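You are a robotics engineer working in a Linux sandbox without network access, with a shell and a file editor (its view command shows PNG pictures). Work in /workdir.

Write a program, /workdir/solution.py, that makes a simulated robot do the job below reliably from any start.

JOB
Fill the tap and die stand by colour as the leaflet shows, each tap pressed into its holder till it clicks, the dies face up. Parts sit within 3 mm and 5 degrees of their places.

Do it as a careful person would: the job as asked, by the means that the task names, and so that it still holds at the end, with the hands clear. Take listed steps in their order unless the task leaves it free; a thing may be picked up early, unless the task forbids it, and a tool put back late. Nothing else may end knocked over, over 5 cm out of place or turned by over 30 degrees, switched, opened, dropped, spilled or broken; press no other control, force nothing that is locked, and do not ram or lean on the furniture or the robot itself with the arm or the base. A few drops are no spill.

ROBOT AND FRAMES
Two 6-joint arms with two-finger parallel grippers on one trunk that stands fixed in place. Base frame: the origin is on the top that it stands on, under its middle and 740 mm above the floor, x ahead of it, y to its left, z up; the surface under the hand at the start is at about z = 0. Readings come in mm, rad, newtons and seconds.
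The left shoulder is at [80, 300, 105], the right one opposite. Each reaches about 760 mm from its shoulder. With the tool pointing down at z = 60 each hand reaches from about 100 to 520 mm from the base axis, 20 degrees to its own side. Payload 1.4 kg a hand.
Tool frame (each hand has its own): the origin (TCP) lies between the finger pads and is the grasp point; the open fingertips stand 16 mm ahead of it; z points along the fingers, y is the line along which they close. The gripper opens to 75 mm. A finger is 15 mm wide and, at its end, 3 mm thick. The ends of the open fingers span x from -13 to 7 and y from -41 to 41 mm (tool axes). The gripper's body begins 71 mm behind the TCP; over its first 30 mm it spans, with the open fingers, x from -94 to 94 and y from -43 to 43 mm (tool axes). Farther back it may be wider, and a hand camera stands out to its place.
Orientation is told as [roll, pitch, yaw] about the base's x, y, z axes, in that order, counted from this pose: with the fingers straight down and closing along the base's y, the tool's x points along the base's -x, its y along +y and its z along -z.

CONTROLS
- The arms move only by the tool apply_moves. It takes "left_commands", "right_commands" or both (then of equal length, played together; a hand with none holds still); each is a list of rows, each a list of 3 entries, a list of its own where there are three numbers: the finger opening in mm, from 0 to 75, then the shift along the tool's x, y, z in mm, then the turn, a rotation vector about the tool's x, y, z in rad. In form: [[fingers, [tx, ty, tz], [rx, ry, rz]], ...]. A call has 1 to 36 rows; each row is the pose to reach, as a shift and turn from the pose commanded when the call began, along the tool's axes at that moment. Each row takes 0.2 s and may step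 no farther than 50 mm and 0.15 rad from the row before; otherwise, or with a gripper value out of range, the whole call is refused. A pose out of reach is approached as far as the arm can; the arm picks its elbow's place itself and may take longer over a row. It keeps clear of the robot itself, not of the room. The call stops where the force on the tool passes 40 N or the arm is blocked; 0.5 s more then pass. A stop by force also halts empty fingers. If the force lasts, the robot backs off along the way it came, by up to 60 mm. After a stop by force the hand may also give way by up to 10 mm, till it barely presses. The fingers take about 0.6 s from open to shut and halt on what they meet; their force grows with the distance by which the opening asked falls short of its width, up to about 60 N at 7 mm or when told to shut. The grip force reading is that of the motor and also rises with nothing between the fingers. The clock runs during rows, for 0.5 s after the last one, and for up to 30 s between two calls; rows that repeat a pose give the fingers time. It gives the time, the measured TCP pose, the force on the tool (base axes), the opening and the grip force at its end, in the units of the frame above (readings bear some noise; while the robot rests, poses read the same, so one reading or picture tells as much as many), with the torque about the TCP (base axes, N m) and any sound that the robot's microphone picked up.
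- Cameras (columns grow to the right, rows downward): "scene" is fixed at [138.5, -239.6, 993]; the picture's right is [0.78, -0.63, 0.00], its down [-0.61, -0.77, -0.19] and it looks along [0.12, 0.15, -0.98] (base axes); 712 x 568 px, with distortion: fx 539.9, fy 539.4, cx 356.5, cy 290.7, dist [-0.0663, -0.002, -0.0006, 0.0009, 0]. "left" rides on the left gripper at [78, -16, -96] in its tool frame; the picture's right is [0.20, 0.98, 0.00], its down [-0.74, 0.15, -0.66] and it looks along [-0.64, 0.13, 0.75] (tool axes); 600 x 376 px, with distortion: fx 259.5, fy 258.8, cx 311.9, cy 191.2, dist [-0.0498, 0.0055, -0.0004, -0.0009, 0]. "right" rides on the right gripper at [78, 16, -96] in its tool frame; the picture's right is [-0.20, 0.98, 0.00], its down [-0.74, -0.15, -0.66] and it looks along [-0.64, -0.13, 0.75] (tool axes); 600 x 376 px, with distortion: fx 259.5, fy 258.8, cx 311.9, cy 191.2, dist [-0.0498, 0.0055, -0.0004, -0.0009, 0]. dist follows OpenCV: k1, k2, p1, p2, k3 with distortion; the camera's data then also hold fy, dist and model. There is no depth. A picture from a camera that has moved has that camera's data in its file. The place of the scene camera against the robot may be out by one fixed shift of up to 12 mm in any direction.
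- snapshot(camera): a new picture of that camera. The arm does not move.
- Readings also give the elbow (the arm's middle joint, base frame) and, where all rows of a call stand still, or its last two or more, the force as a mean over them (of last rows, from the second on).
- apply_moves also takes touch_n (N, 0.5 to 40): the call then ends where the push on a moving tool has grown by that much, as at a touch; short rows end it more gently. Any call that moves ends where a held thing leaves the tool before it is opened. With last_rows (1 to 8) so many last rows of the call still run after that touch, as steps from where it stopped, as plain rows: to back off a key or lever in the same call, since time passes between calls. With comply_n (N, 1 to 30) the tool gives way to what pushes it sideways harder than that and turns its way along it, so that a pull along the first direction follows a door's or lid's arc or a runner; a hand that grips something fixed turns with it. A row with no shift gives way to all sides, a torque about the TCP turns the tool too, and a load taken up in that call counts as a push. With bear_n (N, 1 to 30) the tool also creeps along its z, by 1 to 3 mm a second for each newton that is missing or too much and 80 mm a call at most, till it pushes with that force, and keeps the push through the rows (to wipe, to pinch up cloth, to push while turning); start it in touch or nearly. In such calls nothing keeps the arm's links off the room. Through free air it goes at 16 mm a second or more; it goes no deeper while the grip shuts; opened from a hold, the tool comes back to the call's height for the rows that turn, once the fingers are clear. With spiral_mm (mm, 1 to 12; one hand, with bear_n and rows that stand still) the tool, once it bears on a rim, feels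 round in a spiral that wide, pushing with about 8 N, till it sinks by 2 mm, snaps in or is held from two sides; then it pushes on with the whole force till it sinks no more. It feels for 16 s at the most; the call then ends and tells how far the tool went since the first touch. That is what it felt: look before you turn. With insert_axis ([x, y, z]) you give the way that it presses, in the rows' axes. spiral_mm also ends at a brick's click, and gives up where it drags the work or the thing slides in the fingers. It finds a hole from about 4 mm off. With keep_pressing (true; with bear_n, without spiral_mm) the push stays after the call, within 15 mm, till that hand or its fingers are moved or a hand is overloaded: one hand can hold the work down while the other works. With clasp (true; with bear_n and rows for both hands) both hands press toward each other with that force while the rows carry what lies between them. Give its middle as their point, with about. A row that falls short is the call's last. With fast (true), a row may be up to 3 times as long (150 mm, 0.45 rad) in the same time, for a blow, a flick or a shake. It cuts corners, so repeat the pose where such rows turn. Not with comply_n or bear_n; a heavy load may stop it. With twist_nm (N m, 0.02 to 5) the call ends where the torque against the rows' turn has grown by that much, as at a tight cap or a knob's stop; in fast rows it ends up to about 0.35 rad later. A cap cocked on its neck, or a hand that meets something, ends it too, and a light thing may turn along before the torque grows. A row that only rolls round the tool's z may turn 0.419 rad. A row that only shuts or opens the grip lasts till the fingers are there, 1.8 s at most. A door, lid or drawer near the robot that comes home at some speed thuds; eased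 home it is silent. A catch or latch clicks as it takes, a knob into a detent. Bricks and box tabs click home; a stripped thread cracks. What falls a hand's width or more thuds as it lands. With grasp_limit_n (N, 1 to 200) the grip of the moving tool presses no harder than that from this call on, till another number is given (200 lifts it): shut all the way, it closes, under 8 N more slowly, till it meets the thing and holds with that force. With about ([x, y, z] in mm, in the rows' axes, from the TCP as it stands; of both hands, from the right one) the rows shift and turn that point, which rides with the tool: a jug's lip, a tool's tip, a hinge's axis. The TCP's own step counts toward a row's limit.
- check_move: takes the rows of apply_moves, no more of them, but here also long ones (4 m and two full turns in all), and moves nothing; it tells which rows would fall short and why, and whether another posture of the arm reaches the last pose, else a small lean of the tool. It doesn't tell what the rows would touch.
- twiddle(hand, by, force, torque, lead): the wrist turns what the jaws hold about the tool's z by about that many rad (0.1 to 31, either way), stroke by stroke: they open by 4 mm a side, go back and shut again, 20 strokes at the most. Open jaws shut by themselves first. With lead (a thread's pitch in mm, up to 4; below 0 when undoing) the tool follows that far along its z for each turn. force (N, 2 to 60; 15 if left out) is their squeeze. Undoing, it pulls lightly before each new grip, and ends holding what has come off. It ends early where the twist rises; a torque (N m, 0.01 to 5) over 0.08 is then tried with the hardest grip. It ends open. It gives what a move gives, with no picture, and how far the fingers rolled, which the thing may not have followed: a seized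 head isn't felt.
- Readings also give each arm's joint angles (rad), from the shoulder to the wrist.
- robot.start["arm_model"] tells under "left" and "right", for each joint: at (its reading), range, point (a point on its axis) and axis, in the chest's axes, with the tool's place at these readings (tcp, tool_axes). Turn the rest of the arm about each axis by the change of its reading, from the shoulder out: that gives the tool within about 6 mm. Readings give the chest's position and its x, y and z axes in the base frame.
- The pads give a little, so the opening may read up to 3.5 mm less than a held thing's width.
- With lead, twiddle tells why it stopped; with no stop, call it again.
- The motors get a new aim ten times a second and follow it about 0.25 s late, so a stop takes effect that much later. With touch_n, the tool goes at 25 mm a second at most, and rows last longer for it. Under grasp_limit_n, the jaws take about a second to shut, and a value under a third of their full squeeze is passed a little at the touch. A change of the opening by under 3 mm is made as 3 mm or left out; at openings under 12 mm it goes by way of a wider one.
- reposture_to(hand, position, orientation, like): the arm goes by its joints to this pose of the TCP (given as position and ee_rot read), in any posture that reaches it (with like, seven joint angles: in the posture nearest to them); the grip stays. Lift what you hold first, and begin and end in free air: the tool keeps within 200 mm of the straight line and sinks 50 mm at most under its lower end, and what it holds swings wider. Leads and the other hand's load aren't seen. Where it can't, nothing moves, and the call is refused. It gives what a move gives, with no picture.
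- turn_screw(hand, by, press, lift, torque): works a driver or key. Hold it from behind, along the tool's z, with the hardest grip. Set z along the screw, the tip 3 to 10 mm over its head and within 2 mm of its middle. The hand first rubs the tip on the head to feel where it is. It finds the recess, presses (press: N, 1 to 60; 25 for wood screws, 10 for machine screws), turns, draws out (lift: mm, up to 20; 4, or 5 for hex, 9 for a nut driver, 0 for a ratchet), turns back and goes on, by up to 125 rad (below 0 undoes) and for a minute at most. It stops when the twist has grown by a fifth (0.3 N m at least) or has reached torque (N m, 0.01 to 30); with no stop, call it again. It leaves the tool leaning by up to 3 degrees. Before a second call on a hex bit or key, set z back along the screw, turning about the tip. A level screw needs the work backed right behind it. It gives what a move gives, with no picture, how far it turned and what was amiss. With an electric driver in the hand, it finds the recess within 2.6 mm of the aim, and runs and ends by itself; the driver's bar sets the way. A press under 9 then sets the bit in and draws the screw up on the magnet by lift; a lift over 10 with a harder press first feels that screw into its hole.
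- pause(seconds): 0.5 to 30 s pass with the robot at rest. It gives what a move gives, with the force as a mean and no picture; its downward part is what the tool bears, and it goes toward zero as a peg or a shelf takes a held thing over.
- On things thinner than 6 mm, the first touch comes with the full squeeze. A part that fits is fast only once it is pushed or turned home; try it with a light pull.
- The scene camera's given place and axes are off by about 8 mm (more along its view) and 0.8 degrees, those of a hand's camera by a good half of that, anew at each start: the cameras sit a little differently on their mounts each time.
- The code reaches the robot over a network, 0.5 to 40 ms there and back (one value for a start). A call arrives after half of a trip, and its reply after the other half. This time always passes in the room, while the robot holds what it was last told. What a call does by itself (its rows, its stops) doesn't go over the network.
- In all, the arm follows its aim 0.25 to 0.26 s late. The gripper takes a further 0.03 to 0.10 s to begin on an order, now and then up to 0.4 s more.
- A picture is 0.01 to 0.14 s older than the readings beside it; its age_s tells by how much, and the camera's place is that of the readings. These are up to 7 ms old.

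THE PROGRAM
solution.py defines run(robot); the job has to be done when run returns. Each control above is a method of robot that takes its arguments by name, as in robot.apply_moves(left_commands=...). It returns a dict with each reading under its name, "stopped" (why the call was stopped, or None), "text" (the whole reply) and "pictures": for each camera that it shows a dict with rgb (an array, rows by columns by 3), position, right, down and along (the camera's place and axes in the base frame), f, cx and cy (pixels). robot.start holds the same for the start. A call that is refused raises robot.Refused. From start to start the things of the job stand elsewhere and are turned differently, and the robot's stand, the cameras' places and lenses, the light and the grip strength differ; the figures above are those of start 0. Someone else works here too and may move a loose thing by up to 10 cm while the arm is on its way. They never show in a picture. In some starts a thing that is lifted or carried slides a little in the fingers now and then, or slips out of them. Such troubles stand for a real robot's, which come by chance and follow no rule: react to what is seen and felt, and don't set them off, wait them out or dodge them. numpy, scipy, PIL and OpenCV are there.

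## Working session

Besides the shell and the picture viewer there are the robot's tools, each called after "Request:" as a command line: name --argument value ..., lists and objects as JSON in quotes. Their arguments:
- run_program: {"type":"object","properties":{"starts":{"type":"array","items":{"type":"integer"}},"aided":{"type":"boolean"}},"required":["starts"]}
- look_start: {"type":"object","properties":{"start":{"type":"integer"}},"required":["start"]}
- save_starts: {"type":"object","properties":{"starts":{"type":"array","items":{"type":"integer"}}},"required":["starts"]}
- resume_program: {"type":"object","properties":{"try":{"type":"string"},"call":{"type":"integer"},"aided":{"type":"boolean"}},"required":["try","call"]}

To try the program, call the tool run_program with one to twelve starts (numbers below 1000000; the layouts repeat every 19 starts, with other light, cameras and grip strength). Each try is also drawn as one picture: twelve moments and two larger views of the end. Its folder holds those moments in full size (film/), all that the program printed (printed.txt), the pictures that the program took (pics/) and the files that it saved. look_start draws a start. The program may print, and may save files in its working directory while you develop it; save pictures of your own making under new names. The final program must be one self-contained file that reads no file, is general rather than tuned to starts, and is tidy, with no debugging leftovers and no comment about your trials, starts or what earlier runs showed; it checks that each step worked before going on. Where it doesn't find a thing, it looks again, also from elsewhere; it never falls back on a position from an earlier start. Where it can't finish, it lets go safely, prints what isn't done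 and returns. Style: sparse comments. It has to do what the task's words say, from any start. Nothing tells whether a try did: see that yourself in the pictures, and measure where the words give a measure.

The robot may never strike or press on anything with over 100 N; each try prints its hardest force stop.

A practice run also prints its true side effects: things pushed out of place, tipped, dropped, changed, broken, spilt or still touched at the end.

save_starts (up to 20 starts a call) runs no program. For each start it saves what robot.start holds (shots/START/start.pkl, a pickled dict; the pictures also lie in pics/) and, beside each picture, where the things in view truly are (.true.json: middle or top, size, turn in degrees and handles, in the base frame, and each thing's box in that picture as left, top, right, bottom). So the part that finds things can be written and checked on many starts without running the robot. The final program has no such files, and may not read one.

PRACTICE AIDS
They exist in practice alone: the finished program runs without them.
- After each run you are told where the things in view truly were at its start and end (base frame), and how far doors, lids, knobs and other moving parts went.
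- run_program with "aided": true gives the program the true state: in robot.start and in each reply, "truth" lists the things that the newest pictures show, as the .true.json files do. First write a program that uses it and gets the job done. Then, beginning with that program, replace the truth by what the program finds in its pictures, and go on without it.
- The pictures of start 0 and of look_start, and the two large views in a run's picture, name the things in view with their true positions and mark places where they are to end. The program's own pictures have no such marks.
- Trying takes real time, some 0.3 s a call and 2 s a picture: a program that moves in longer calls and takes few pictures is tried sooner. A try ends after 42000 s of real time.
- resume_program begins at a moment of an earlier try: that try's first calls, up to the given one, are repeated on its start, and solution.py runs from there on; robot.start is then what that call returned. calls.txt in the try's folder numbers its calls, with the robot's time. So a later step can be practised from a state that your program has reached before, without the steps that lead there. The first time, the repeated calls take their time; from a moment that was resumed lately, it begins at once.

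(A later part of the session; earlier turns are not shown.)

```bash
cd /workdir && sed -n 900,1380p solution.py
```

```text
        except self.robot.Refused:
            return True

    def send(self, aims):
        limits = self.motors.limits
        aims = np.clip(aims, limits[:, 0] + 0.002, limits[:, 1] - 0.002)
        poses = [self.motors.fk(self.aim)]
        for T in map(self.motors.fk, aims):
            last = poses[-1]
            n = int(max(norm(T[:3, 3] - last[:3, 3]) / 48, norm(rotvec(T[:3, :3] @ last[:3, :3].T)) / 0.14)) + 1
            poses += [between(last, T, (i + 1) / n) for i in range(n)]
        for i in range(0, len(poses) - 1, 36):
            try:
                self.read(self.robot.apply_moves(**self.commands(poses[i:i + 37], self.opening)))
            except self.robot.Refused:
                raise Snag("the move was refused")
            if self.reply["stopped"] or "out of reach" in self.reply["text"]:
                self.aim, self.doubt = self.q + self.sag(self.q), np.ones(6)
                raise Snag("the arm was stopped")
        self.aim = aims[-1]
        if self.load and self.gap < 3:
            raise Snag("the part slipped out")

    def follow(self, path, free=True):
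        """Leads the joints along a path of readings; in free air, what they then lack corrects the leads."""
        last = turn = self.q
        way, rub, aims = np.zeros(6), np.zeros(6), []
        for q in path:
            moving, sign = np.abs(q - last) > 3e-4, np.sign(q - last)
            turn = np.where(moving & (sign * way < 0), last, turn)
            way, rub = np.where(moving, sign, way), np.where(moving, sign * self.stick, rub)
            last = np.where(moving, q, last)
            aims.append(last + rub + self.sag(q))
        self.send(aims + aims[-1:])
        if free and np.abs(self.q - last).max() > 0.05 + 0.03 * self.doubt.max():
            self.send(aims[:-6:-1])
            self.doubt = np.ones(6)
            raise Snag("the arm met something")
        moved = (self.q - turn) * way > 4e-3
        self.way = np.where(moved, way, self.way)
        if free:
            surplus = (self.aim - self.q - self.sag(self.q) - way * self.stick) * moved
            self.aim = self.aim - (0.3 + 0.55 * self.doubt) * surplus
            self.stick = np.clip(self.stick + 0.1 * np.clip(surplus * way, -0.01, 0.01), 0.5 * self.FRICTION, 1.7 * self.FRICTION)
            self.doubt = np.where(moved, 0.55 * self.doubt, self.doubt)

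    def run(self, corners):
        """Goes through true postures along straight lines in joint space, easing into each."""
        last, path, self.came_by = self.q, [], np.array(corners)
        for q in map(self.readings_for, corners):
            length = max(np.abs(q - last).max() / 0.11, norm(self.chain.fk(last)[:3, 3] - self.chain.fk(q)[:3, 3]) / 32)
            f = np.linspace(0, 1, int(length * 1.25) + 3)[1:]
            path += [last + (q - last) * x for x in 0.5 * f + 0.5 * np.sin(f * np.pi / 2)]
            last = q
        self.follow(path)

    def slide(self, T, step=12.0, free=True):
        """Goes to a true pose along a straight line, as far as it is within reach."""
        A = self.T
        n = int(max(norm(A[:3, 3] - T[:3, 3]) / step, norm(rotvec(A[:3, :3] @ T[:3, :3].T)) / 0.08)) + 1
        path = self.chain.postures(between(A, T, f) for f in np.linspace(0, 1, n + 1))
        if len(path) > 1:
            self.follow([self.q + self.readings_for(q) - self.readings_for(path[0]) for q in path[1:]], free)

    def pulse(self, step):
        """Brief pulls move joints by less than the jump with which they break loose under a steady one."""
        q, way = self.q, np.sign(step)
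        rest, index = q + self.sag(q), ((way > 0).astype(int), np.arange(6))
        self.send([rest + way * self.kick[index] + step / 0.8, rest + step])
        gone = (self.q - q) * way
        lack = np.abs(step) - gone + 0.004 * (gone < 0.25 * np.abs(step))
        self.kick[index] += 0.7 * np.abs(way) * np.clip(lack, -0.01, 0.01)
        self.kick = np.clip(self.kick, 0.3 * self.BREAKAWAY, 2.2 * self.BREAKAWAY)

    def settle(self, point, goal, sideways, upward, along=UP, tries=5):
        """Brings a point of the tool near a goal, moving as few joints as will do; errors are measured across `along`."""
        W = np.array([[1, 0, -along[0] / along[2]], [0, 1, -along[1] / along[2]], [0, 0, sideways / upward]])
        misses = []
        for _ in range(tries):
            miss, J = W @ (goal - at(self.T, point)), W @ self.chain.jacobian(self.posture, point)[:3]
            misses.append(max(norm(miss[:2]), abs(miss[2])))
            if misses[-1] < sideways or len(misses) > 2 and min(misses) > max(2.5, 0.8 * misses[0]):
                break
            choices = []
            for joints in (list(c) for n in (1, 2, 3) for c in itertools.combinations(range(5), n)):
                A, step = J[:, joints], np.zeros(6)
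                step[joints] = np.linalg.solve(A.T @ A + np.eye(len(joints)) * 30 ** 2, A.T @ miss)
                scatter = ((A * self.SCATTER[joints]) ** 2).sum()
                choices.append((norm(miss - J @ step) ** 2 + norm(30 * step) ** 2 + 0.5 * scatter, step))
            step = min(choices, key=lambda c: c[0])[1]
            if np.abs(step).max() > 0.025:
                self.follow([self.q + step])
            else:
                self.pulse(step)

    def descent(self, point):
        """The way a point of the tool goes when the shoulder alone moves, per millimetre of height."""
        way = self.chain.jacobian(self.posture, point)[:3, 1]
        return way / way[2]

    def dip(self, point, z):
        """Lowers a point of the tool to a height by the shoulder alone; what it meets is touched lightly."""
        lever = self.chain.jacobian(self.posture, point)[2, 1]
        self.follow([self.q + np.eye(6)[1] * (z - at(self.T, point)[2]) / lever], free=False)

    def press(self, point, first, last):
        """Changes a downward push at a point of the tool smoothly between two forces."""
        forces = np.linspace(first, last, int(abs(last - first) / 3.5) + 2)[1:]
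        self.send([self.q + self.spring(self.q, -UP * force, point) for force in np.r_[forces, last]])

    def grip(self, opening):
        self.opening = float(np.clip(opening, 0, 75))
        self.send([self.aim] * 2)

    def balls(self, Q, gap, held=None):
        """Spheres that cover the arm, for each true posture: the held part first, then fingers, hand and links."""
        side = np.sign(self.seat[1, 3])
        hand = Fingers(gap).balls() + [(x, y, -70, 13) for x in (-83, -57, -30, -4) for y in (-32, -11, 11, 32)]
        hand += [(-76, 0, -92, 16), (-44, 0, -92, 30)]
        hand += [(85, 17 * side, -104, 20), (52, 11 * side, -111, 13), (20, 5 * side, -116, 13), (-44, 0, -120, 38)]
        if held:
            shape, T = held
            hand = [(*at(T, p[:3]), p[3]) for p in cover(shape)] + hand
        P, frames, hand = self.chain.point, self.chain.frames(Q), np.array(hand, float)
        groups = [(5, at(self.chain.tool, hand[:, :3])), (3, np.array([P[4] - (21, 0, 0), self.chain.wrist])),
                  (2, np.linspace(P[3], P[2], 6))]
        centres = [p @ frames[j][:, :3, :3].transpose(0, 2, 1) + frames[j][:, None, :3, 3] for j, p in groups]
        return np.concatenate(centres, 1), np.r_[hand[:, 3], [40] * self.LINK_BALLS]

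    def bones(self, Q):
        """The base column and the upper arm as capsules."""
        P, frames = self.chain.point, self.chain.frames(Q)
        shoulder, elbow = (frames[1][:, :3, :3] @ P[j] + frames[1][:, :3, 3] for j in (1, 2))
        return [(np.tile(P[0] * (1, 1, 0), (len(Q), 1)), shoulder, 52), (shoulder, elbow, 36)]


def cover(shape):
    balls = []
    for r, z0, z1 in shape.solids:
        size = min(r, (z1 - z0) / 2)
        turns = np.arange(8) * np.pi / 4 if r > size + 2 else [0]
        balls += [((r - size) * np.cos(a), (r - size) * np.sin(a), z, size)
                  for z in np.linspace(z0 + size, z1 - size, int((z1 - z0) / 2 / size)) for a in turns]
    return balls


class Thing:
    """A shape at the place where it rests."""

    def __init__(self, shape, T):
        self.shape, self.T = shape, T


class Sighting:
    """A thing's pose as one picture gave it, relative to the camera."""
    FLOOR = np.array([0.004] * 3 + [0.5] * 3)

    def __init__(self, thing, fit):
        self.source, self.state, self.thing = fit.view.source, fit.view.state, thing
        self.relative = inv(fit.camera) @ fit.T
        if isinstance(thing.shape, Stand):
            self.info = np.linalg.inv(np.linalg.inv(fit.info + np.diag([1e-2] * 3 + [1e-4] * 3)) + np.diag(self.FLOOR ** 2))
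        else:
            self.info = np.zeros((6, 6))
            self.info[3:, 3:] = np.linalg.inv(np.linalg.inv(fit.info[3:, 3:] * 0.5 + np.eye(3) * 1e-4) + np.eye(3) * 0.8 ** 2)


def adjust(sightings, rounds=5):
    """Refits the cameras' errors and the things' places on the bench to all sightings."""
    sources = list({id(s.source): s.source for s in sightings}.values())
    things = list({id(s.thing): s.thing for s in sightings}.values())
    edges_at = np.cumsum([0] + [len(s.x) for s in sources] + [3] * len(things))
    span = {id(o): slice(a, b) for o, a, b in zip(sources + things, edges_at, edges_at[1:])}
    for turn in range(rounds):
        H, g = np.eye(edges_at[-1]) * 1e-6, np.zeros(edges_at[-1])
        for s in sources:
            i = span[id(s)]
            H[i, i] += s.info
            g[i] += s.info @ (s.x - s.mean)
        for s in sightings:
            seen, T = s.source.camera(s.state) @ s.relative, s.thing.T
            back = np.kron(np.eye(2), seen[:3, :3].T)
            e = back @ np.r_[rotvec(seen[:3, :3] @ T[:3, :3].T), seen[:3, 3] - T[:3, 3]]
            A = np.zeros((6, len(g)))
            A[:, span[id(s.source)]] = back @ s.source.sensitivity(s.state, seen[:3, 3])
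            A[:, span[id(s.thing)]] = -back[:, [3, 4, 2]]
            W = s.info / (1 + e @ s.info @ e / (4 + 30 * 0.3 ** turn * (rounds > 3)) ** 2)
            H += A.T @ W @ A
            g += A.T @ W @ e
        step = -np.linalg.solve(H, g)
        for s in sources:
            s.x = s.x + step[span[id(s)]]
        for t in things:
            dx, dy, yaw = step[span[id(t)]]
            t.T = pose(rot(UP * yaw * isinstance(t.shape, Stand)) @ t.T[:3, :3], t.T[:3, 3] + (dx, dy, 0))


# ---------------------------------------------------------------- free space

class Ground:
    """Heights of whatever stands about unrecognised, from where pictures show bare bench."""
    CELL, TALL = 5.0, 400.0

    def __init__(self):
        self.grid = np.stack(np.meshgrid(np.arange(-60, 780, self.CELL), np.arange(-780, 660, self.CELL), indexing="ij"), -1)
        self.top, self.field = np.full(self.grid.shape[:2], self.TALL), None

    def carve(self, view):
        bare = cv2.morphologyEx((view.maps[TABLE] > 0.6).astype(np.uint8) & view.open, cv2.MORPH_OPEN, np.ones((5, 5), np.uint8))
        bare = cv2.erode(bare, np.ones((3, 3), np.uint8))
        for z in range(0, 150, 10):
            i, j = np.nonzero(self.top > z)
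            P = np.c_[self.grid[i, j], np.full(len(i), z)]
            uv, d = view.project(P), P - view.eye
            ahead, far = d @ view.T[:3, 2], np.linalg.norm(d, axis=1)
            ok = view.sees(uv) & (ahead > 0.55 * far) & (-d[:, 2] > 0.35 * far) & (view.focal[0] > 0.42 * ahead)
            ok[ok] = bare[tuple(uv[ok].round().astype(int).T[::-1])] > 0
            self.top[i[ok], j[ok]] = z
        self.field = None

    def explain(self, T, half, rounding, height=0):
        """Clears the footprint of something that is known by its shape."""
        inside = norm(np.maximum(np.abs((self.grid - T[:2, 3]) @ T[:2, :2]) - half, 0)) < rounding
        self.top[inside] = np.minimum(self.top[inside], height)
        self.field = None

    def near_bare(self, P, reach=35):
        far = ndimage.distance_transform_edt(ndimage.grey_closing(self.top, 3) > 0) * self.CELL
        return sample(far.astype(np.float32), np.atleast_2d((P[..., :2] - self.grid[0, 0]) / self.CELL)[..., ::-1]) < reach

    def distance(self, P):
        if self.field is None:
            top = ndimage.grey_closing(ndimage.grey_opening(self.top, 2), 3)
            # The tall things ahead are the leaflets, which lean back.
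            for i in np.nonzero(self.grid[:, 0, 0] > 400)[0]:
                top[i] = np.where(top[i] < self.TALL, top[i], np.minimum(np.maximum(top[i - 1], 15) + 2.3 * self.CELL, top[i]))
            levels = np.arange(0, 300, self.CELL)
            self.field = (ndimage.distance_transform_edt(levels >= top[..., None]) * self.CELL - self.CELL / 2).astype(np.float32)
        index = np.moveaxis((P - (*self.grid[0, 0], 0)) / self.CELL, -1, 0)
        return ndimage.map_coordinates(self.field, index, order=1, mode="nearest")


def box_distance(P, T, half, height):
    d = np.abs(at(inv(T), P) - UP * height / 2) - (*half, height / 2)
    return np.linalg.norm(np.maximum(d, 0), axis=-1) + np.minimum(d.max(-1), 0)


def part_distance(P, shape, T):
    local = at(inv(T), P)
    r, best = np.hypot(local[..., 0], local[..., 1]), np.inf
    for radius, z0, z1 in shape.solids:
        a, b = r - radius, np.abs(local[..., 2] - (z0 + z1) / 2) - (z1 - z0) / 2
        best = np.minimum(best, np.hypot(np.maximum(a, 0), np.maximum(b, 0)) + np.minimum(np.maximum(a, b), 0))
    return best


def line_distance(P, a, b):
    d = (b - a)[:, None]
    f = np.clip(((P - a[:, None]) * d).sum(-1) / (d * d).sum(-1), 0, 1)
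    return np.linalg.norm(P - a[:, None] - f[..., None] * d, axis=-1)


# ---------------------------------------------------------------- what is where

class Bench:
    """The robot's knowledge of the bench, kept up from its pictures."""
    RACK_HALF, RACK_HEIGHT, PITCH = np.array([125.0, 24.0]), 27.0, 65.0
    # Look-out poses about an arm's base: inward heading, radius, height, turn, tilt, finger opening.
    LOOKOUTS = ((0, 280, 170, 0, 15, 75), (5, 200, 170, -50, 5, 55), (10, 150, 155, 0, -3, 75), (30, 240, 190, 0, 20, 30),
                (55, 190, 170, 50, 4, 75), (55, 270, 195, 0, 20, 10), (45, 320, 185, -50, 20, 45), (15, 300, 180, 50, 15, 75),
                (15, 200, 190, 0, 10, 75))

    def __init__(self, robot):
        self.robot, self.scene, self.ground = robot, Camera(), Ground()
        self.arms = [Arm(robot, side) for side in ("right", "left")]
        self.shapes = [kind(colour) for kind in (Die, Holder, Tap) for colour in range(4)]
        self.things, self.last_seen, self.sightings, self.stand, self.rack = {}, {}, [], None, None

    def picture(self, arm=None):
        name = arm.side if arm else "scene"
        view = View(self.robot.snapshot(camera=name)["pictures"][name])
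        view.source, view.state, view.gap = (arm, (arm.q, arm.way), arm.gap) if arm else (self.scene, view.T, None)
        view.arms = [(other, other.posture, other.gap) for other in self.arms if other is not arm]
        return self.aimed(view)

    def aimed(self, view):
        """Gives a picture its camera's present estimate, and masks the robot in it."""
        view.T = view.source.camera(view.state)
        view.open[:] = 1
        if view.source is not self.scene:
            view.source.mask(view, view.gap)
        for arm, q, gap in view.arms:
            centres, radii = arm.balls(q[None], gap)
            balls = list(zip(centres[0], radii)) + [(p, r) for a, b, r in arm.bones(q[None]) for p in np.linspace(a[0], b[0], 8)]
            for p, r in balls:
                if (p - view.eye) @ view.T[:3, 2] > 0.6 * np.linalg.norm(p - view.eye):
                    cv2.circle(view.open, view.project(p).round().astype(int).tolist(), int(r * view.scale(p)), 0, -1)
        return view

    def others(self, shape):
        return [(s, t.T) for s, t in self.things.items() if s is not shape]

    def forget(self, shape):
        self.last_seen[shape] = self.things.pop(shape).T[:3, 3]

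    def match(self, view, shape, T, reach, spread=(0.005, 0.005, 0.005, 5, 5, 3), others=None):
        """Fits a shape to a picture within reach of the pose T."""
        others = self.others(shape) if others is None else others
        d = T[:3, 3] - view.eye
        if isinstance(shape, Part):
            if d @ view.T[:3, 2] < 0.5 * norm(d):
                return Fit(view, shape, T, spread, reaches=())
            if upright(T) and (isinstance(shape, Tap) or self.on_stand(T[:3, 3])):
                others = others + [(Plinth, flat(*T[:2, 3]))]
        if reach:
            step = np.clip(1.6 / view.scale(T[:3, 3]), reach / 20, reach / 2)
            T = best_shift(view, shape, T, disc(reach, step), others)
        back = np.kron(np.eye(2), T[:3, :3].T)
        return Fit(view, shape, T, back @ np.diag(np.square(spread)) @ back.T, others, (4, 3, 2))

    def leeway(self, shape, T):
        """How far a resting part's pose may differ from T, as turns about and shifts along the base's axes."""
        if lying(T):
            return (0.02, 0.02, 0.05, 4, 4, 2) if isinstance(shape, Die) else (0.06, 0.06, 0.12, 4, 4, 2)
        if self.on_stand(T[:3, 3]):
            return 0.04, 0.04, 0.005, 4, 4, 2.5
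        return 0.005, 0.005, 0.005, 4, 4, 0.6 if isinstance(shape, Tap) else 2

    @staticmethod
    def sure(fit):
        enough = {Stand: 60, Die: 24, Holder: 26, Tap: 15}[type(fit.shape)] * (0.4 if fit.support > 0.85 else 1)
        return fit.support > 0.5 and fit.count > enough

    def sight_stand(self, view, reach, others=()):
        fit = self.match(view, self.stand.shape, self.stand.T, reach, [0.02] * 3 + [6] * 3, self.others(None) + list(others))
        if self.sure(fit):
            self.sightings.append(Sighting(self.stand, fit))
            return fit

    def look(self, arm, held=None):
        """Takes a picture with a hand's camera, and learns from all that it shows."""
        view = self.picture(arm)
        carried = [(held[0], arm.T @ held[1])] if held else []
        self.sightings = [s for s in self.sightings if s.source is not arm or np.abs(s.state[0] - arm.q).max() > 0.07]
        self.sight_stand(view, 6, carried)
        for shape, thing in self.things.items():
            if view.scale(thing.T[:3, 3]) > 0.9 and not self.on_stand(thing.T[:3, 3]) and thing.T[2, 2] > 0.99:
                fit = self.match(view, shape, thing.T, 7, others=self.others(shape) + carried)
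                if self.sure(fit):
                    self.sightings.append(Sighting(thing, fit))
        adjust(self.sightings, 1)
        self.ground.carve(self.aimed(view))
        return view

    def merit(self, views, shape, T, reach):
        """How strongly the pictures speak for a part at T, and where they put it."""
        total, weights, sum_p = 0.0, 1e-6, T[:3, 3] * 1e-6
        for view in views:
            size = view.scale(T[:3, 3])
            if size < 0.42 or not view.sees(view.project(at(T, UP * shape.height / 2))):
                continue
            fit = self.match(view, shape, T, reach)
            weight = fit.shown * min(size, 1.2)
            total += weight * np.clip(fit.support - 0.45, -0.1, 1)
            if self.sure(fit):
                weights, sum_p = weights + weight ** 2, sum_p + weight ** 2 * fit.T[:3, 3]
        return total, shifted(T, (sum_p / weights - T[:3, 3]) * (1, 1, 0))

    def refine(self, views, shape, T):
        """One pose from several pictures, each of which may be a little out."""
        for reach in (8, 3, 0):
            H, g = np.diag(1 / np.square([0.25] * 3 + [10] * 3)), np.zeros(6)
            for view in views:
                fit = self.match(view, shape, T, reach, [0.07] * 3 + [4] * 3)
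                if fit.support > 0.35:
                    info = np.linalg.inv(np.linalg.inv(fit.info + np.eye(6) * 1e-4) + np.diag(np.square([0.015] * 3 + [1.2] * 3)))
                    D = inv(T) @ fit.T
                    H, g = H + info, g + info @ np.r_[rotvec(D[:3, :3]), D[:3, 3]]
            T = nudged(T, np.linalg.solve(H, g))
        return T

    def rested(self, views, shape, T):
        """The pose near T in which a part rests on a flat top or in a seat, unless the pictures show it leaning."""
        T = self.refine(views, shape, T)
        mark, ends = at(T, UP * shape.mark), [UP * 0, UP * shape.height]
        levels = (Stand.height, shape.place[2]) if self.on_stand(mark) else (0, shape.rest)
        poses = [flat(*mark[:2], z) for z in levels]
        poses += [shape.laid(*mark[:2], levels[0], np.arctan2(T[1, 2], T[0, 2]), sag) for sag in shape.sags]
        misses = [norm(at(P, ends) - at(T, ends)).max() + shape.slim * norm(P[:3, 2] - T[:3, 2]) / 2 for P in poses]
        level, leaning = poses[np.argmin(misses)], shifted(T, UP * max(-shape.lowest(T), 0))
        if min(misses) < 4 or min(misses) < 14 and self.merit(views, shape, level, 8)[0] > 0.6 * self.merit(views, shape, T, 8)[0]:
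            return level
        return leaning

    def plausible(self, shape, T):
        """Whether a part at T is clear of the known things, and has something to rest on."""
        low, room = shape.lowest(T), self.room(at(T, [UP * shape.mark]), shape)[0]
        return room > 1 and (low < 12 or low < 50 and room < shape.height - shape.mark + shape.radius)

    def hunt(self, views, shape, allowed):
        """Poses in which a fallen part may be: at each unexplained patch of its colour, the attitude that shows best."""
        known = [at(self.stand.T, rectangle(self.stand.shape.label(shape.colour), 15, 31, 0, 2, 2)[:, :3])]
        known += [at(T, np.vstack([(r + 3) * spokes(12)[0] + UP * z for z in (z0 - 2, z1 + 2)]))
                  for other, T in self.others(shape) if other.colour == shape.colour for r, z0, z1 in other.solids]
        shifts, guesses = disc(0.3 * shape.slim + 1.6, 0.15 * shape.slim + 0.75), []
        for view in views:
            for ray, area in view.without(known).blobs(shape.colour):
                depth = (25 - view.eye[2]) / min(ray[2], -0.01)
                p = view.eye + depth * ray
                if view.focal[0] < 0.42 * depth or not 0.15 < area * depth ** 2 / shape.paint < 2.5 or not allowed(p):
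                    continue
                poses = [shape.painted_at(p, R, view.eye) for R in attitudes(shape.turn_step)]
                poses.sort(key=lambda T: -scan(view, shape, T, shifts).max() * shape.likeness(view, T))
                poses = [shifted(T, ray * (z - shape.lowest(T)) / ray[2]) for T in poses[:12] for z in (0, 8, 17, 26.5, 36, 46)]
                scored = [(sum(scan(v, shape, T, shifts).max() * shape.likeness(v, T) for v in views) * (1 - T[2, 3] / 400), T)
                          for T in poses if self.plausible(shape, T)]
                guesses += sorted(scored, key=lambda g: -g[0])[:6]
        for _, T in sorted(guesses, key=lambda g: -g[0])[:20]:
            T = self.rested([view for view in views if view.scale(T[:3, 3]) > 0.42], shape, T)
            if self.plausible(shape, T):
                yield T

    def standing(self, views, shape, allowed):
        """Places, with their merits, where a part may stand on the bench or in the rack."""
        guesses, tried = [], []
        for view in views:
            for p in spots(view, *shape.spot, allowed=allowed):
                fit = self.match(view, shape, flat(p[0], p[1], shape.rest), 12)
                if fit.support > 0.4:
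                    guesses.append((fit.count, flat(*fit.T[:2, 3], shape.rest)))
        for _, T in sorted(guesses, key=lambda g: -g[0]):
            if len(tried) < 5 and all(norm(T[:3, 3] - t[:3, 3]) > 12 for _, t in tried):
                tried.append(self.merit(views, shape, T, 8))
        return tried

    def discover(self, views, shape):
        merit, T = max(self.standing(views, shape, self.ground.near_bare(FIELD)), key=lambda t: t[0], default=(0, None))
        if merit > 0.15:
            self.things[shape] = Thing(shape, T)

    def locate(self, views, shape, near=None):
        """The merit and pose of the best sign of a part, however it lies."""

        def allowed(P):
            return self.ground.near_bare(P, 35) & (near is None or norm((P - near)[..., :2]) < 70)

        tried = self.standing(views, shape, allowed(FIELD))
        for T in self.hunt(views, shape, allowed):
            tried.append((0.85 * self.merit(views, shape, T, 8)[0] * np.mean([shape.likeness(view, T) for view in views]), T))
        return max(tried, key=lambda t: t[0], default=(0, None))

    def find_rack(self, views, taps):
        """Finds the white rack round any tap that was found, then looks for the others in its holes."""
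        seeds = [self.things[tap].T[:2, 3] for tap in taps if tap in self.things]
        yaws = np.radians(range(0, 360, 2))
        poses = [flat(*p, 0, yaw) @ flat(x * self.PITCH, 0) for p in seeds for x in (0.5, 1.5) for yaw in yaws]
        if not poses:
            return
        poses += [self.rack] * (self.rack is not None)
        top = np.array([(x, y, self.RACK_HEIGHT) for x in range(-117, 118, 13) for y in (-17, 17)])
        beside = np.vstack([top * (1, 1.9, 1), [(x, y, self.RACK_HEIGHT) for x in (-136, 136) for y in range(-16, 17, 4)]])
        score = np.zeros(len(poses))
        for points, weight in ((top, 1), (beside, -0.7)):
            P = np.array([at(T, points) for T in poses])
            for view in views:
                uv = view.project(P)
                score += weight * ((view.kind_at(STEEL, uv) - 0.5) * view.sees(uv)).mean(1)
        if self.rack is not None and score[-1] > score.max() - 0.15 * len(views):
            return
        self.rack = poses[score.argmax()]
        holes = [self.rack @ flat(x * self.PITCH, 0, Tap.rest) for x in (-1.5, -0.5, 0.5, 1.5)]
        for tap in taps:
            if tap not in self.things or min(norm((self.things[tap].T - T)[:2, 3]) for T in holes) > 10:
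                self.things.pop(tap, None)
                merit, T = max((self.merit(views, tap, flat(*T[:3, 3]), 8) for T in holes), key=lambda m: m[0])
                if merit > 0.15:
                    self.things[tap] = Thing(tap, T)

    def calibrate(self, views, reach):
        self.sightings = []
        for view in views:
```

```bash
cd /workdir && sed -n 1380,1820p solution.py
```

```text
        for view in views:
            self.aimed(view)
            if not self.sight_stand(view, min(reach, 25)) and view.first:
                self.sightings.append(Sighting(self.stand, view.first))
            wide = view.source is not self.scene and view.source is not self.arms[0]
            for thing in self.things.values():
                if view.scale(thing.T[:3, 3]) > 0.42:
                    fit = self.match(view, thing.shape, thing.T, reach if wide else min(reach, 10))
                    if self.sure(fit):
                        self.sightings.append(Sighting(thing, fit))
        adjust(self.sightings)
        for view in views:
            self.aimed(view)

    def chart(self, views):
        self.ground = Ground()
        for view in views:
            self.ground.carve(view)

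    def explain(self):
        """Takes what is known by its shape, and the room that the arms themselves take up, out of the height map."""
        if self.rack is not None:
            self.ground.explain(self.rack, self.RACK_HALF, 16)
        self.ground.explain(self.stand.T, Stand.half, 12)
        self.ground.explain(self.stand.T, Stand.half + (-45, 30), 10, 10)
        self.ground.explain(flat(-30, 20), (50, 420), 10, 60)
        for arm in self.arms:
            self.ground.explain(flat(*arm.chain.base), (40, 100), 10, 10)
            self.ground.explain(flat(*arm.chain.base), 0, 125, 10)
            for lookout in self.LOOKOUTS:
                self.ground.explain(flat(*arm.lookout(*lookout[:5])[:2, 3]), 0, 110, lookout[2] - 30)
        for shape, thing in self.things.items():
            for z in np.linspace(0, shape.height, 5):
                self.ground.explain(flat(*at(thing.T, UP * z)[:2]), 0, shape.radius + 12)

    def home(self, shape):
        """Where a part belongs."""
        return flat(*at(self.stand.T, shape.place))

    def on_stand(self, p):
        return (np.abs(at(inv(self.stand.T), p)[:2]) < Stand.half).all()

    def room(self, P, shape):
        """How far some points are from stand, rack and the other parts."""
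        room = box_distance(P, self.stand.T, Stand.half, Stand.height)
        if self.rack is not None:
            room = np.minimum(room, box_distance(P, self.rack, self.RACK_HALF, self.RACK_HEIGHT))
        for other, T in self.others(shape):
            room = np.minimum(room, part_distance(P, other, T))
        return room

    def survey(self):
        """Looks round from above both bases, learns the cameras' errors, and finds stand and parts."""
        views, self.rack = [], None
        for arm in self.arms[::-1]:
            for i, lookout in enumerate(self.LOOKOUTS):
                arm.opening = lookout[5]
                arm.run([arm.chain.ik(arm.lookout(*lookout[:5]))])
                views += [self.picture(source) for source in [arm] + [None] * (i in (2, 5, 8))]
        for arm in self.arms:
            arm.fit_mount([(view, view.gap) for view in views if view.source is arm])
        stand = Stand()
        for view in views:
            fit = find_stand(self.aimed(view), stand)
            view.first = fit if fit and self.sure(fit) else None
        fits = [view.first for view in views if view.first]
        if not fits:
            return False
        middle = min(fits, key=lambda f: sum(np.linalg.norm(f.T[:3, 3] - g.T[:3, 3]) for g in fits)).T
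        self.stand = Thing(stand, flat(*middle[:2, 3], 0, np.arctan2(middle[1, 0], middle[0, 0])))
        adjust([Sighting(self.stand, fit) for fit in fits if np.linalg.norm(fit.T[:3, 3] - middle[:3, 3]) < 90])
        self.calibrate(views, 12)
        trusted = [view for view in views if view.source is not self.arms[1]]
        self.chart(trusted)
        for shape in self.shapes:
            self.discover(trusted[::2], shape)
        self.calibrate(views, 35)
        self.calibrate(views, 10)
        self.chart(views)
        for shape in self.shapes:
            self.things.pop(shape, None)
            self.discover(views, shape)
        self.find_rack(views, self.shapes[8:])
        self.calibrate(views, 6)
        self.chart(views)
        self.explain()
        return True


# ---------------------------------------------------------------- planning

class Move:
    """One way to carry a part: the arm, its grasp and the part's pose in the hand, and where the part is put."""

    def __init__(self, cost, arm, grasp, held, target):
        self.cost, self.arm, self.grasp, self.held, self.target = cost, arm, grasp, held, target


def opening(shape, held):
    return shape.span(held) + 18


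def backed(T, distance):
    return shifted(T, -distance * T[:3, 2])


class Planner:
    TILTS = np.radians([-42, -37, -30, -20, -10, 0, 10, 20, 27, 32, 36, 40, 44, 48])
    TURNS = np.radians([0] + [s * a for a in range(12, 121, 12) for s in (1, -1)])
    LEVERS = np.array([420, 420, 330, 230, 190, 100])
    APPROACH, HOVER = 45.0, 14.0

    def __init__(self, bench):
        self.bench, self.random = bench, np.random.default_rng(0)
        self.failed, self.known = [], {}

    def clearance(self, arm, Q, gap, held=None, skip=(), onto=None):
        """For each posture, the distances to things around and to what lies beneath; at a grasp, the other arm is parked."""
        bench, hand = self.bench, np.s_[:, :-Arm.LINK_BALLS]
        C, r = arm.balls(Q, gap, held)
        near = np.minimum(bench.ground.distance(C), norm(C[..., :2]) - 50)
        for shape, thing in bench.things.items():
            if shape not in skip:
                close = (norm(C[..., :2] - thing.T[:2, 3]) < shape.height + 90) & (C[..., 2] < 240)
                near[close] = np.minimum(near[close], part_distance(C[close], shape, thing.T))
        if bench.rack is not None:
            near = np.minimum(near, box_distance(C, bench.rack, bench.RACK_HALF, bench.RACK_HEIGHT))
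        for a, b, radius in arm.bones(Q):
            near[hand] = np.minimum(near[hand], line_distance(C[hand], a, b) - radius + 6)
        for other in bench.arms:
            if other is not arm:
                q = other.chain.ik(other.parking) if onto else other.posture
                centres, radii = other.balls(q[None], 75)
                for p, radius in zip(centres[0, -Arm.UPPER_BALLS:], radii[-Arm.UPPER_BALLS:] + 25):
                    near = np.minimum(near, norm(C - p) - radius)
                near = np.minimum(near, norm(C - at(other.chain.fk(q), (-25, 0, -35))) - 95)
                for a, b, radius in other.bones(q[None]):
                    near = np.minimum(near, line_distance(C, a, b) - radius)
        table, stand = C[..., 2] + (0 if onto else -30), box_distance(C, bench.stand.T, Stand.half, Stand.height)
        if onto:
            (stand if onto == "stand" else table)[:, :-Arm.BODY_BALLS] += 15
        return (near - r).min(1), (np.minimum(table, stand) - r).min(1)

    def costs(self, arm, lines, gap, skip, onto):
        """What each line of tool poses costs: infinite where it is out of reach or touches something."""
        costs, reached, Q = np.full(len(lines), np.inf), [], []
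        for i, line in enumerate(lines):
            postures = arm.chain.postures(line)
            margin = min(map(arm.chain.margin, postures)) if len(postures) == len(line) else 0
            if margin > 0.06:
                q = postures[0]
                swing = (14 if onto == "stand" else 2) * (q[4] - np.pi / 2) ** 2
                past_mast = 5 * ramp(q[0], 1.4, 1.8)
                costs[i] = 10 * np.exp(-margin / 0.08) + 0.8 * q[5] ** 2 + swing + 10 * np.exp(-q[2] / 0.3) + past_mast
                reached.append(i)
                Q += postures
        if reached:
            clear = np.minimum(*self.clearance(arm, np.array(Q), gap, None, skip, onto)).reshape(len(reached), -1).min(1)
            costs[reached] += np.where(clear > 1, 50 * np.exp(-np.maximum(clear, 0) / 5), np.inf)
        return costs

    def lift(self, shape, T):
        """How far a part has to rise to be free of its seat."""
        seated = not lying(T) and (self.bench.on_stand(T[:3, 3]) or isinstance(shape, Tap))
        return shape.depth + self.HOVER if seated else self.HOVER

    def line(self, shape, T, G):
        """The tool's poses round a grasp G of a part at T: there, on the way in, and lifted."""
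        raised = shifted(G, UP * self.lift(shape, T))
        return [G, raised, backed(G, self.APPROACH / 3), backed(G, self.APPROACH * 2 / 3), backed(G, self.APPROACH)]

    def hidden(self, shape, T, eyes):
        """What it costs that other parts stand between each eye and a part."""
        mark = at(T, UP * shape.mark)
        P, room = mark + (eyes - mark)[:, None] * np.linspace(0.15, 0.85, 12)[:, None], np.full(len(eyes), 100.0)
        for other, where in self.bench.others(shape):
            if norm(where[:2, 3] - mark[:2]) < 150:
                room = np.minimum(room, part_distance(P, other, where).min(1))
        return 4 * ramp(room, 9, 1)

    def best_line(self, arm, shape, T, tool_pose):
        """The cheapest of the tool's poses at a part, over all headings that its lie allows."""
        onto = "stand" if self.bench.on_stand(T[:3, 3]) else "table"

        def price(yaws):
            poses = [tool_pose(yaw) for yaw in yaws]
            costs = self.costs(arm, [self.line(shape, T, G) for G in poses], opening(shape, inv(poses[0]) @ T), [shape], onto)
            eyes = np.array([(backed(G, back) @ arm.mount)[:3, 3] for G in poses for back in (0, 30)])
            costs += self.hidden(shape, T, eyes).reshape(-1, 2).sum(1)
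            for G in self.failed:
                costs += [40 * np.exp(-norm(rotvec(G[:3, :3].T @ H[:3, :3])) / 0.2 - norm((G - H)[:3, 3]) / 20) for H in poses]
            return costs.min(), yaws[costs.argmin()]

        if abs(T[2, 2]) < 0.9:
            cost, yaw = price(np.arctan2(T[1, 2], T[0, 2]) + np.array([0, np.pi]))
        else:
            d = T[:2, 3] - arm.chain.base
            cost, yaw = price(np.arctan2(d[1], d[0]) + self.TURNS)
            if 5 < cost < np.inf:
                cost, yaw = price(yaw + np.radians([0, -8, -4, 4, 8]))
        return cost, tool_pose(yaw)

    def grasps(self, arm, shape, T):
        """The best grasp for each tilt; a holder that lies close to something is also taken by its ends."""
        key = arm.side, T.tobytes()
            found = self.known[key] = []
            for turn in (0, np.pi / 2) if norm(T[:2, 3] - arm.chain.base) < 720 else ():
                if turn and not (isinstance(shape, Holder) and lying(T) and sum(cost < 12 for cost, _ in found) < 6):
                    break
                for tilt in self.TILTS:
                    cost, G = self.best_line(arm, shape, T, lambda yaw: shape.grasp(T, tool_rot(yaw + turn, tilt)))
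                    if np.isfinite(cost):
                        found.append((cost + 2 * (tilt - 0.2) ** 2, G))
        return sorted(self.known[key], key=lambda g: g[0])

    def placing(self, arm, shape, held, target):
        """The best tool pose that puts a held part on the target, with the fingers closing level."""
        on_stand, axis = self.bench.on_stand(target[:3, 3]), held[:3, 2]
        tilt = np.arctan2(-axis[0], -axis[2])
        if upright(target) and (abs(tilt) > 1.15 or endwise(held)):
            return np.inf, None
        # On the open bench, a part that is set down a little aslant rights itself.
        tilt -= np.sign(tilt) * np.radians(angle(target[:3, 2], UP))
        lean = (np.clip(tilt, -0.65, 0.8) - tilt) * (not on_stand and (upright(target) or isinstance(shape, Die)))
        lean = lean if upright(target) else np.clip(lean, -0.15, 0.15)
        level = tool_rot(0, 0.2)[0] if endwise(held) else (0, 1, 0)
        grip = inv(pose(frame(level, rot([0, lean, 0]) @ axis), held[:3, 3]))

        def tool_pose(yaw):
            return pose(frame((-np.sin(yaw), np.cos(yaw), 0), target[:3, 2]), target[:3, 3] + UP * shape.radius * abs(lean)) @ grip

        cost, G = self.best_line(arm, shape, target, tool_pose)
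        return cost + 500 * lean ** 2 + ((14 if tilt > 0 else 28) * tilt ** 2 + 40 * tilt ** 4) * on_stand, G

    def direct(self, shape, T, target, limit=np.inf):
        best = Move(limit, None, None, None, target)
        for arm in self.bench.arms:
            if norm(target[:2, 3] - arm.chain.base) < 680:
                for cost, G in self.grasps(arm, shape, T):
                    if cost < best.cost:
                        cost += self.placing(arm, shape, inv(G) @ T, target)[0]
                        if cost < best.cost:
                            best = Move(cost, arm, G, inv(G) @ T, target)
        return best

    def free_spots(self, shape, count=6):
        """Clear places on the bench between the arms, where a part can be set down for a new grasp."""
        bench = self.bench
        P = np.mgrid[90:480:15, -330:260:15, 20:21].reshape(3, -1).T.astype(float)
        room = np.minimum(bench.ground.distance(P), bench.room(P, shape))
        reach = np.array([norm(P[:, :2] - arm.chain.base) for arm in bench.arms])
        merit = np.minimum(room, 75) - 0.15 * np.maximum(reach - 400, 0).sum(0) - 0.5 * np.maximum(220 - reach, 0).sum(0)
        spots = []
        for p in P[np.argsort(-merit)][np.sort(-merit) < 0][:400]:
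            if len(spots) < count and all(norm(p[:2] - s[:2, 3]) > 50 for s in spots):
                spots.append(flat(*p[:2]))
        return [s for s in spots if room[np.argmin(norm(P[:, :2] - s[:2, 3]))] > shape.radius + 12]

    def cheapest(self, shape, T, stations):
        """The best move to any station; these are given with the cost of going on from them."""
        best = Move(np.inf, None, None, None, None)
        for onward, target in sorted(stations, key=lambda s: s[0]):
            if onward + 1 < best.cost:
                move = self.direct(shape, T, target, best.cost - onward)
                if move.arm:
                    best, move.cost = move, move.cost + onward
        return best

    def next_move(self, shape):
        """The next move for a part: home if that is safe, else to a place and a lie from which it gets there."""
        T, stations, self.known = self.bench.things[shape].T, [(0, self.bench.home(shape))], {}
        best = self.cheapest(shape, T, stations)
        if best.cost > 9:
            spots = self.free_spots(shape)
            if not isinstance(shape, Tap):
                stations += [(self.cheapest(shape, spot, stations).cost + 4, spot) for spot in spots]
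                best = self.cheapest(shape, T, stations)
            if not upright(T) and best.cost > 25:
                lies = [shape.laid(*spot[:3, 3], yaw, shape.sags[0]) for spot in spots for yaw in np.arange(12) * np.pi / 6]
                nearest = sorted(stations, key=lambda s: s[0])[:3]
                stations += [(self.cheapest(shape, lie, nearest).cost + 12, lie) for lie in lies]
                overturned = [] if lying(T) else [shape.laid(*spot[:3, 3], 0, -np.pi / 2) for spot in spots]
                stations += [(self.cheapest(shape, over, stations).cost + 8, over) for over in overturned]
                best = self.cheapest(shape, T, stations)
        return best

    def choose(self, shape):
        """The best next move whose grasp the robot allows."""
        for _ in range(12):
            move = self.next_move(shape)
            if not move.arm or all(move.arm.allows(backed(move.grasp, back)) for back in (-7, self.APPROACH)):
                break
            self.failed.append(move.grasp)
        return move

    def spare(self, arm, shape, held):
        """A free place where a held part can be set down."""
        spots = self.free_spots(shape)
        lies = [shape.laid(*spot[:3, 3], yaw, sag) for spot in spots for yaw in np.arange(6) * np.pi / 3 for sag in shape.sags]
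        return min(spots + lies, key=lambda T: self.placing(arm, shape, held, T)[0] - 100 * T[2, 2], default=None)

    def vantages(self, arm, point, slopes, distances, turns=(0, 20, -20, 45, -45)):
        """Clear tool poses from which an arm's camera sees a point."""
        d = point[:2] - arm.chain.base
        for distance, slope, turn in itertools.product(distances, np.radians(slopes), np.radians(turns)):
            heading = np.arctan2(d[1], d[0]) + turn
            R, ray = tool_rot(heading, 1.2 - slope), rot(UP * heading) @ (np.cos(slope), 0, -np.sin(slope))
            T = pose(R, point - distance * ray - R @ arm.mount[:3, 3])
            q = arm.chain.ik(T)
            if arm.chain.margin(q) > 0.1 and np.min(self.clearance(arm, q[None], 75)) > 22:
                yield T

    def route(self, arm, goal, gap, held=None):
        """Corner postures of a clear way to a goal posture, or None; it wants more room the farther it is from its ends."""
        nodes, limits = np.array([arm.posture, goal]), arm.chain.limits
        ends = np.array(self.clearance(arm, nodes, gap, held)) - 2

        def lacking(Q):
            wanted = np.minimum((ends[:, None] + 0.12 * norm((Q[:, None] - nodes[:2]) * self.LEVERS)).min(2), 24)
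            clear = np.hstack([self.clearance(arm, part, gap, held) for part in np.array_split(Q, len(Q) // 2000 + 1)])
            return (wanted - clear).max(0) + 100 * (clear[0] < min(3, ends[0].min()))

        lack = np.full((2, 2), np.nan)
        drawn_in = [arm.chain.ik(arm.lookout(0, radius, z, 0, tilt)) for radius, z, tilt in ((260, 210, 15), (150, 270, 32))]
        for count in (0, 25, 60, 150, 300):
            if count:
                f = self.random.uniform(-0.2, 1.2, (6 * count, 1)).clip(0, 1)
                Q = nodes[0] + f * (goal - nodes[0])
                Q += (self.random.choice(drawn_in, len(Q)) - Q) * self.random.uniform(-0.7, 1, f.shape).clip(0) * (0, 1, 1, 1, 1, 0)
                Q += self.random.normal(0, self.random.uniform(0.05, 0.45, f.shape) * (0.4, 1, 1, 1, 0.5, 0.7))
                Q = np.vstack([arm.came_by, np.clip(Q, limits[:, 0] + 0.1, limits[:, 1] - 0.1)])
                nodes = np.vstack([nodes, Q[lacking(Q) < 0][:count]])
                lack = np.pad(lack, (0, len(nodes) - len(lack)), constant_values=np.nan)
            lengths = norm((nodes[:, None] - nodes) * self.LEVERS)
            linked = lengths <= np.sort(lengths, 1)[:, min(7, len(nodes) - 1), None]
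            linked[:2] |= lengths[:2] < (np.inf if count < 100 else 300)
            i, j = np.nonzero(np.triu((linked | linked.T) & np.isnan(lack), 1))
            if len(i):
                steps = (lengths[i, j] / 14).astype(int) + 2
                along = lacking(np.vstack([np.linspace(nodes[a], nodes[b], n) for a, b, n in zip(i, j, steps)]))
                lack[i, j] = lack[j, i] = np.maximum.reduceat(along, np.cumsum(steps) - steps).clip(0)
            before = dijkstra(np.where(lack < 14, lengths + 60 + 100 * lack, 0), indices=1, return_predecessors=True)[1]
            way = [0]
            while before[way[-1]] >= 0:
                way.append(before[way[-1]])
            if way[1:] and lack[way[:-1], way[1:]].max() <= count / 22:
                return nodes[way[1:]]
        return None


# ---------------------------------------------------------------- the job

class Job:
    # Aims at a seat, ahead of and beside the camera's view, to be tried in turn.
    OFFSETS = ((0, 0), (0, 0), (-1.5, 0), (1.5, 0), (0, 1.5), (0, -1.5), (-3, 0), (3, 0))
    SIDES = (40, 25, 55, 10), (-40, -25, -55, -10), (0, 12, -12)

    def __init__(self, robot):
        self.bench = Bench(robot)
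        self.planner = Planner(self.bench)
        self.arm = self.held = self.witness = None
        self.done, self.clicked, self.fallen = set(), set(), set()
        self.troubles, self.aims = {}, dict.fromkeys(self.bench.shapes, 0)

    def other(self, arm):
        return self.bench.arms[arm is self.bench.arms[0]]

    def travel(self, arm, T):
        goal = arm.chain.ik(T)
        corners = None if goal is None else self.planner.route(arm, goal, arm.gap, self.held if arm is self.arm else None)
        if corners is None:
            raise Snag("no clear way")
        arm.run(corners)

    def park(self, arm):
        if norm(arm.parking[:3, 3] - arm.T[:3, 3]) > 30:
            with contextlib.suppress(Snag):
                self.travel(arm, arm.parking)

    def visit(self, arm, poses):
        """Takes an empty hand to the first of some poses that it can get to."""
        for T in itertools.islice(poses, 3):
            corners = self.planner.route(arm, arm.chain.ik(T), 75)
            if corners is not None:
                arm.opening = 75
                arm.run(corners)
                return True
        return False

    # ------------------------------------------------------------ seeing

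    def spot(self, arm, shape, reach):
        """The fit of a part round its known place in a new picture; the place follows it."""
        bench = self.bench
        view, T = bench.look(arm), bench.things[shape].T
        fit = bench.match(view, shape, T, reach, bench.leeway(shape, T))
        if bench.sure(fit) and norm(fit.T[:2, 3] - T[:2, 3]) > 5:
            bench.things[shape] = Thing(shape, shifted(fit.T, UP * (T[2, 3] - fit.T[2, 3])))
        return fit

    def glance(self, point, turns=(0, 20, -20, 45, -45), distances=(270, 330), far_arm=False):
        """A picture of a point from above, as a list that is empty where no hand gets to see it."""
        for arm in sorted(self.bench.arms, key=lambda arm: norm(point[:2] - arm.chain.base))[far_arm:]:
            self.park(self.other(arm))
            if self.visit(arm, self.planner.vantages(arm, point, (65, 55, 75, 45), distances, turns)):
                return [self.bench.look(arm)]
        return []

    def search(self, shape):
        """Looks for a part round the place where it was last, then over the whole bench; any sign of it gets a closer look."""
        bench, views, checked = self.bench, [], []
        near = bench.last_seen.get(shape, bench.stand.T[:3, 3]) * (1, 1, 0)
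        grid = np.mgrid[90:600:160, -600:450:170, 0:1].reshape(3, -1).T.astype(float)
        points = sorted(grid[bench.ground.near_bare(grid)], key=lambda p: norm(p - near))
        for i, (point, far_arm) in enumerate([(near, False), (near, True)] + [(p, far) for far in (False, True) for p in points]):
            new = self.glance(point, far_arm=far_arm) + ([bench.picture()] if i % 4 == 1 else [])
            views = (views + new)[-3:]
            merit, T = bench.locate(views, shape) if new else (0, None)
            if merit > 0.12 and sum(norm(T[:2, 3] - p) < 15 for p in checked) < 2:
                mark = at(T, UP * shape.mark)
                close = [view for turns in self.SIDES for view in self.glance(mark, turns, (200, 250, 310))]
                checked.append(T[:2, 3])
                merit, T = bench.locate(close, shape, mark) if close else (0, None)
                if merit > 0.2:
                    self.note(shape, bench.rested(close, shape, T), close + views)
                    return True
        return False

    def note(self, shape, T, views):
        """Takes in where a lost part is: it may be in its place after all, or have moved along with the rack."""
        bench = self.bench
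        T = shape.turned_over(T) if isinstance(shape, Die) and T[2, 2] < 0 else T
        bench.things[shape] = thing = Thing(shape, T)
        if upright(T) and norm((T - bench.home(shape))[:3, 3]) < 2.5 and (shape in self.clicked or not isinstance(shape, Tap)):
            self.verify(views[0].source, shape)
        elif upright(T) and isinstance(shape, Tap) and not bench.on_stand(T[:3, 3]):
            loose = [tap for tap in bench.shapes[8:] if tap in bench.things and not bench.on_stand(bench.things[tap].T[:3, 3])]
            bench.find_rack(views, loose)
        bench.things.setdefault(shape, thing)
```

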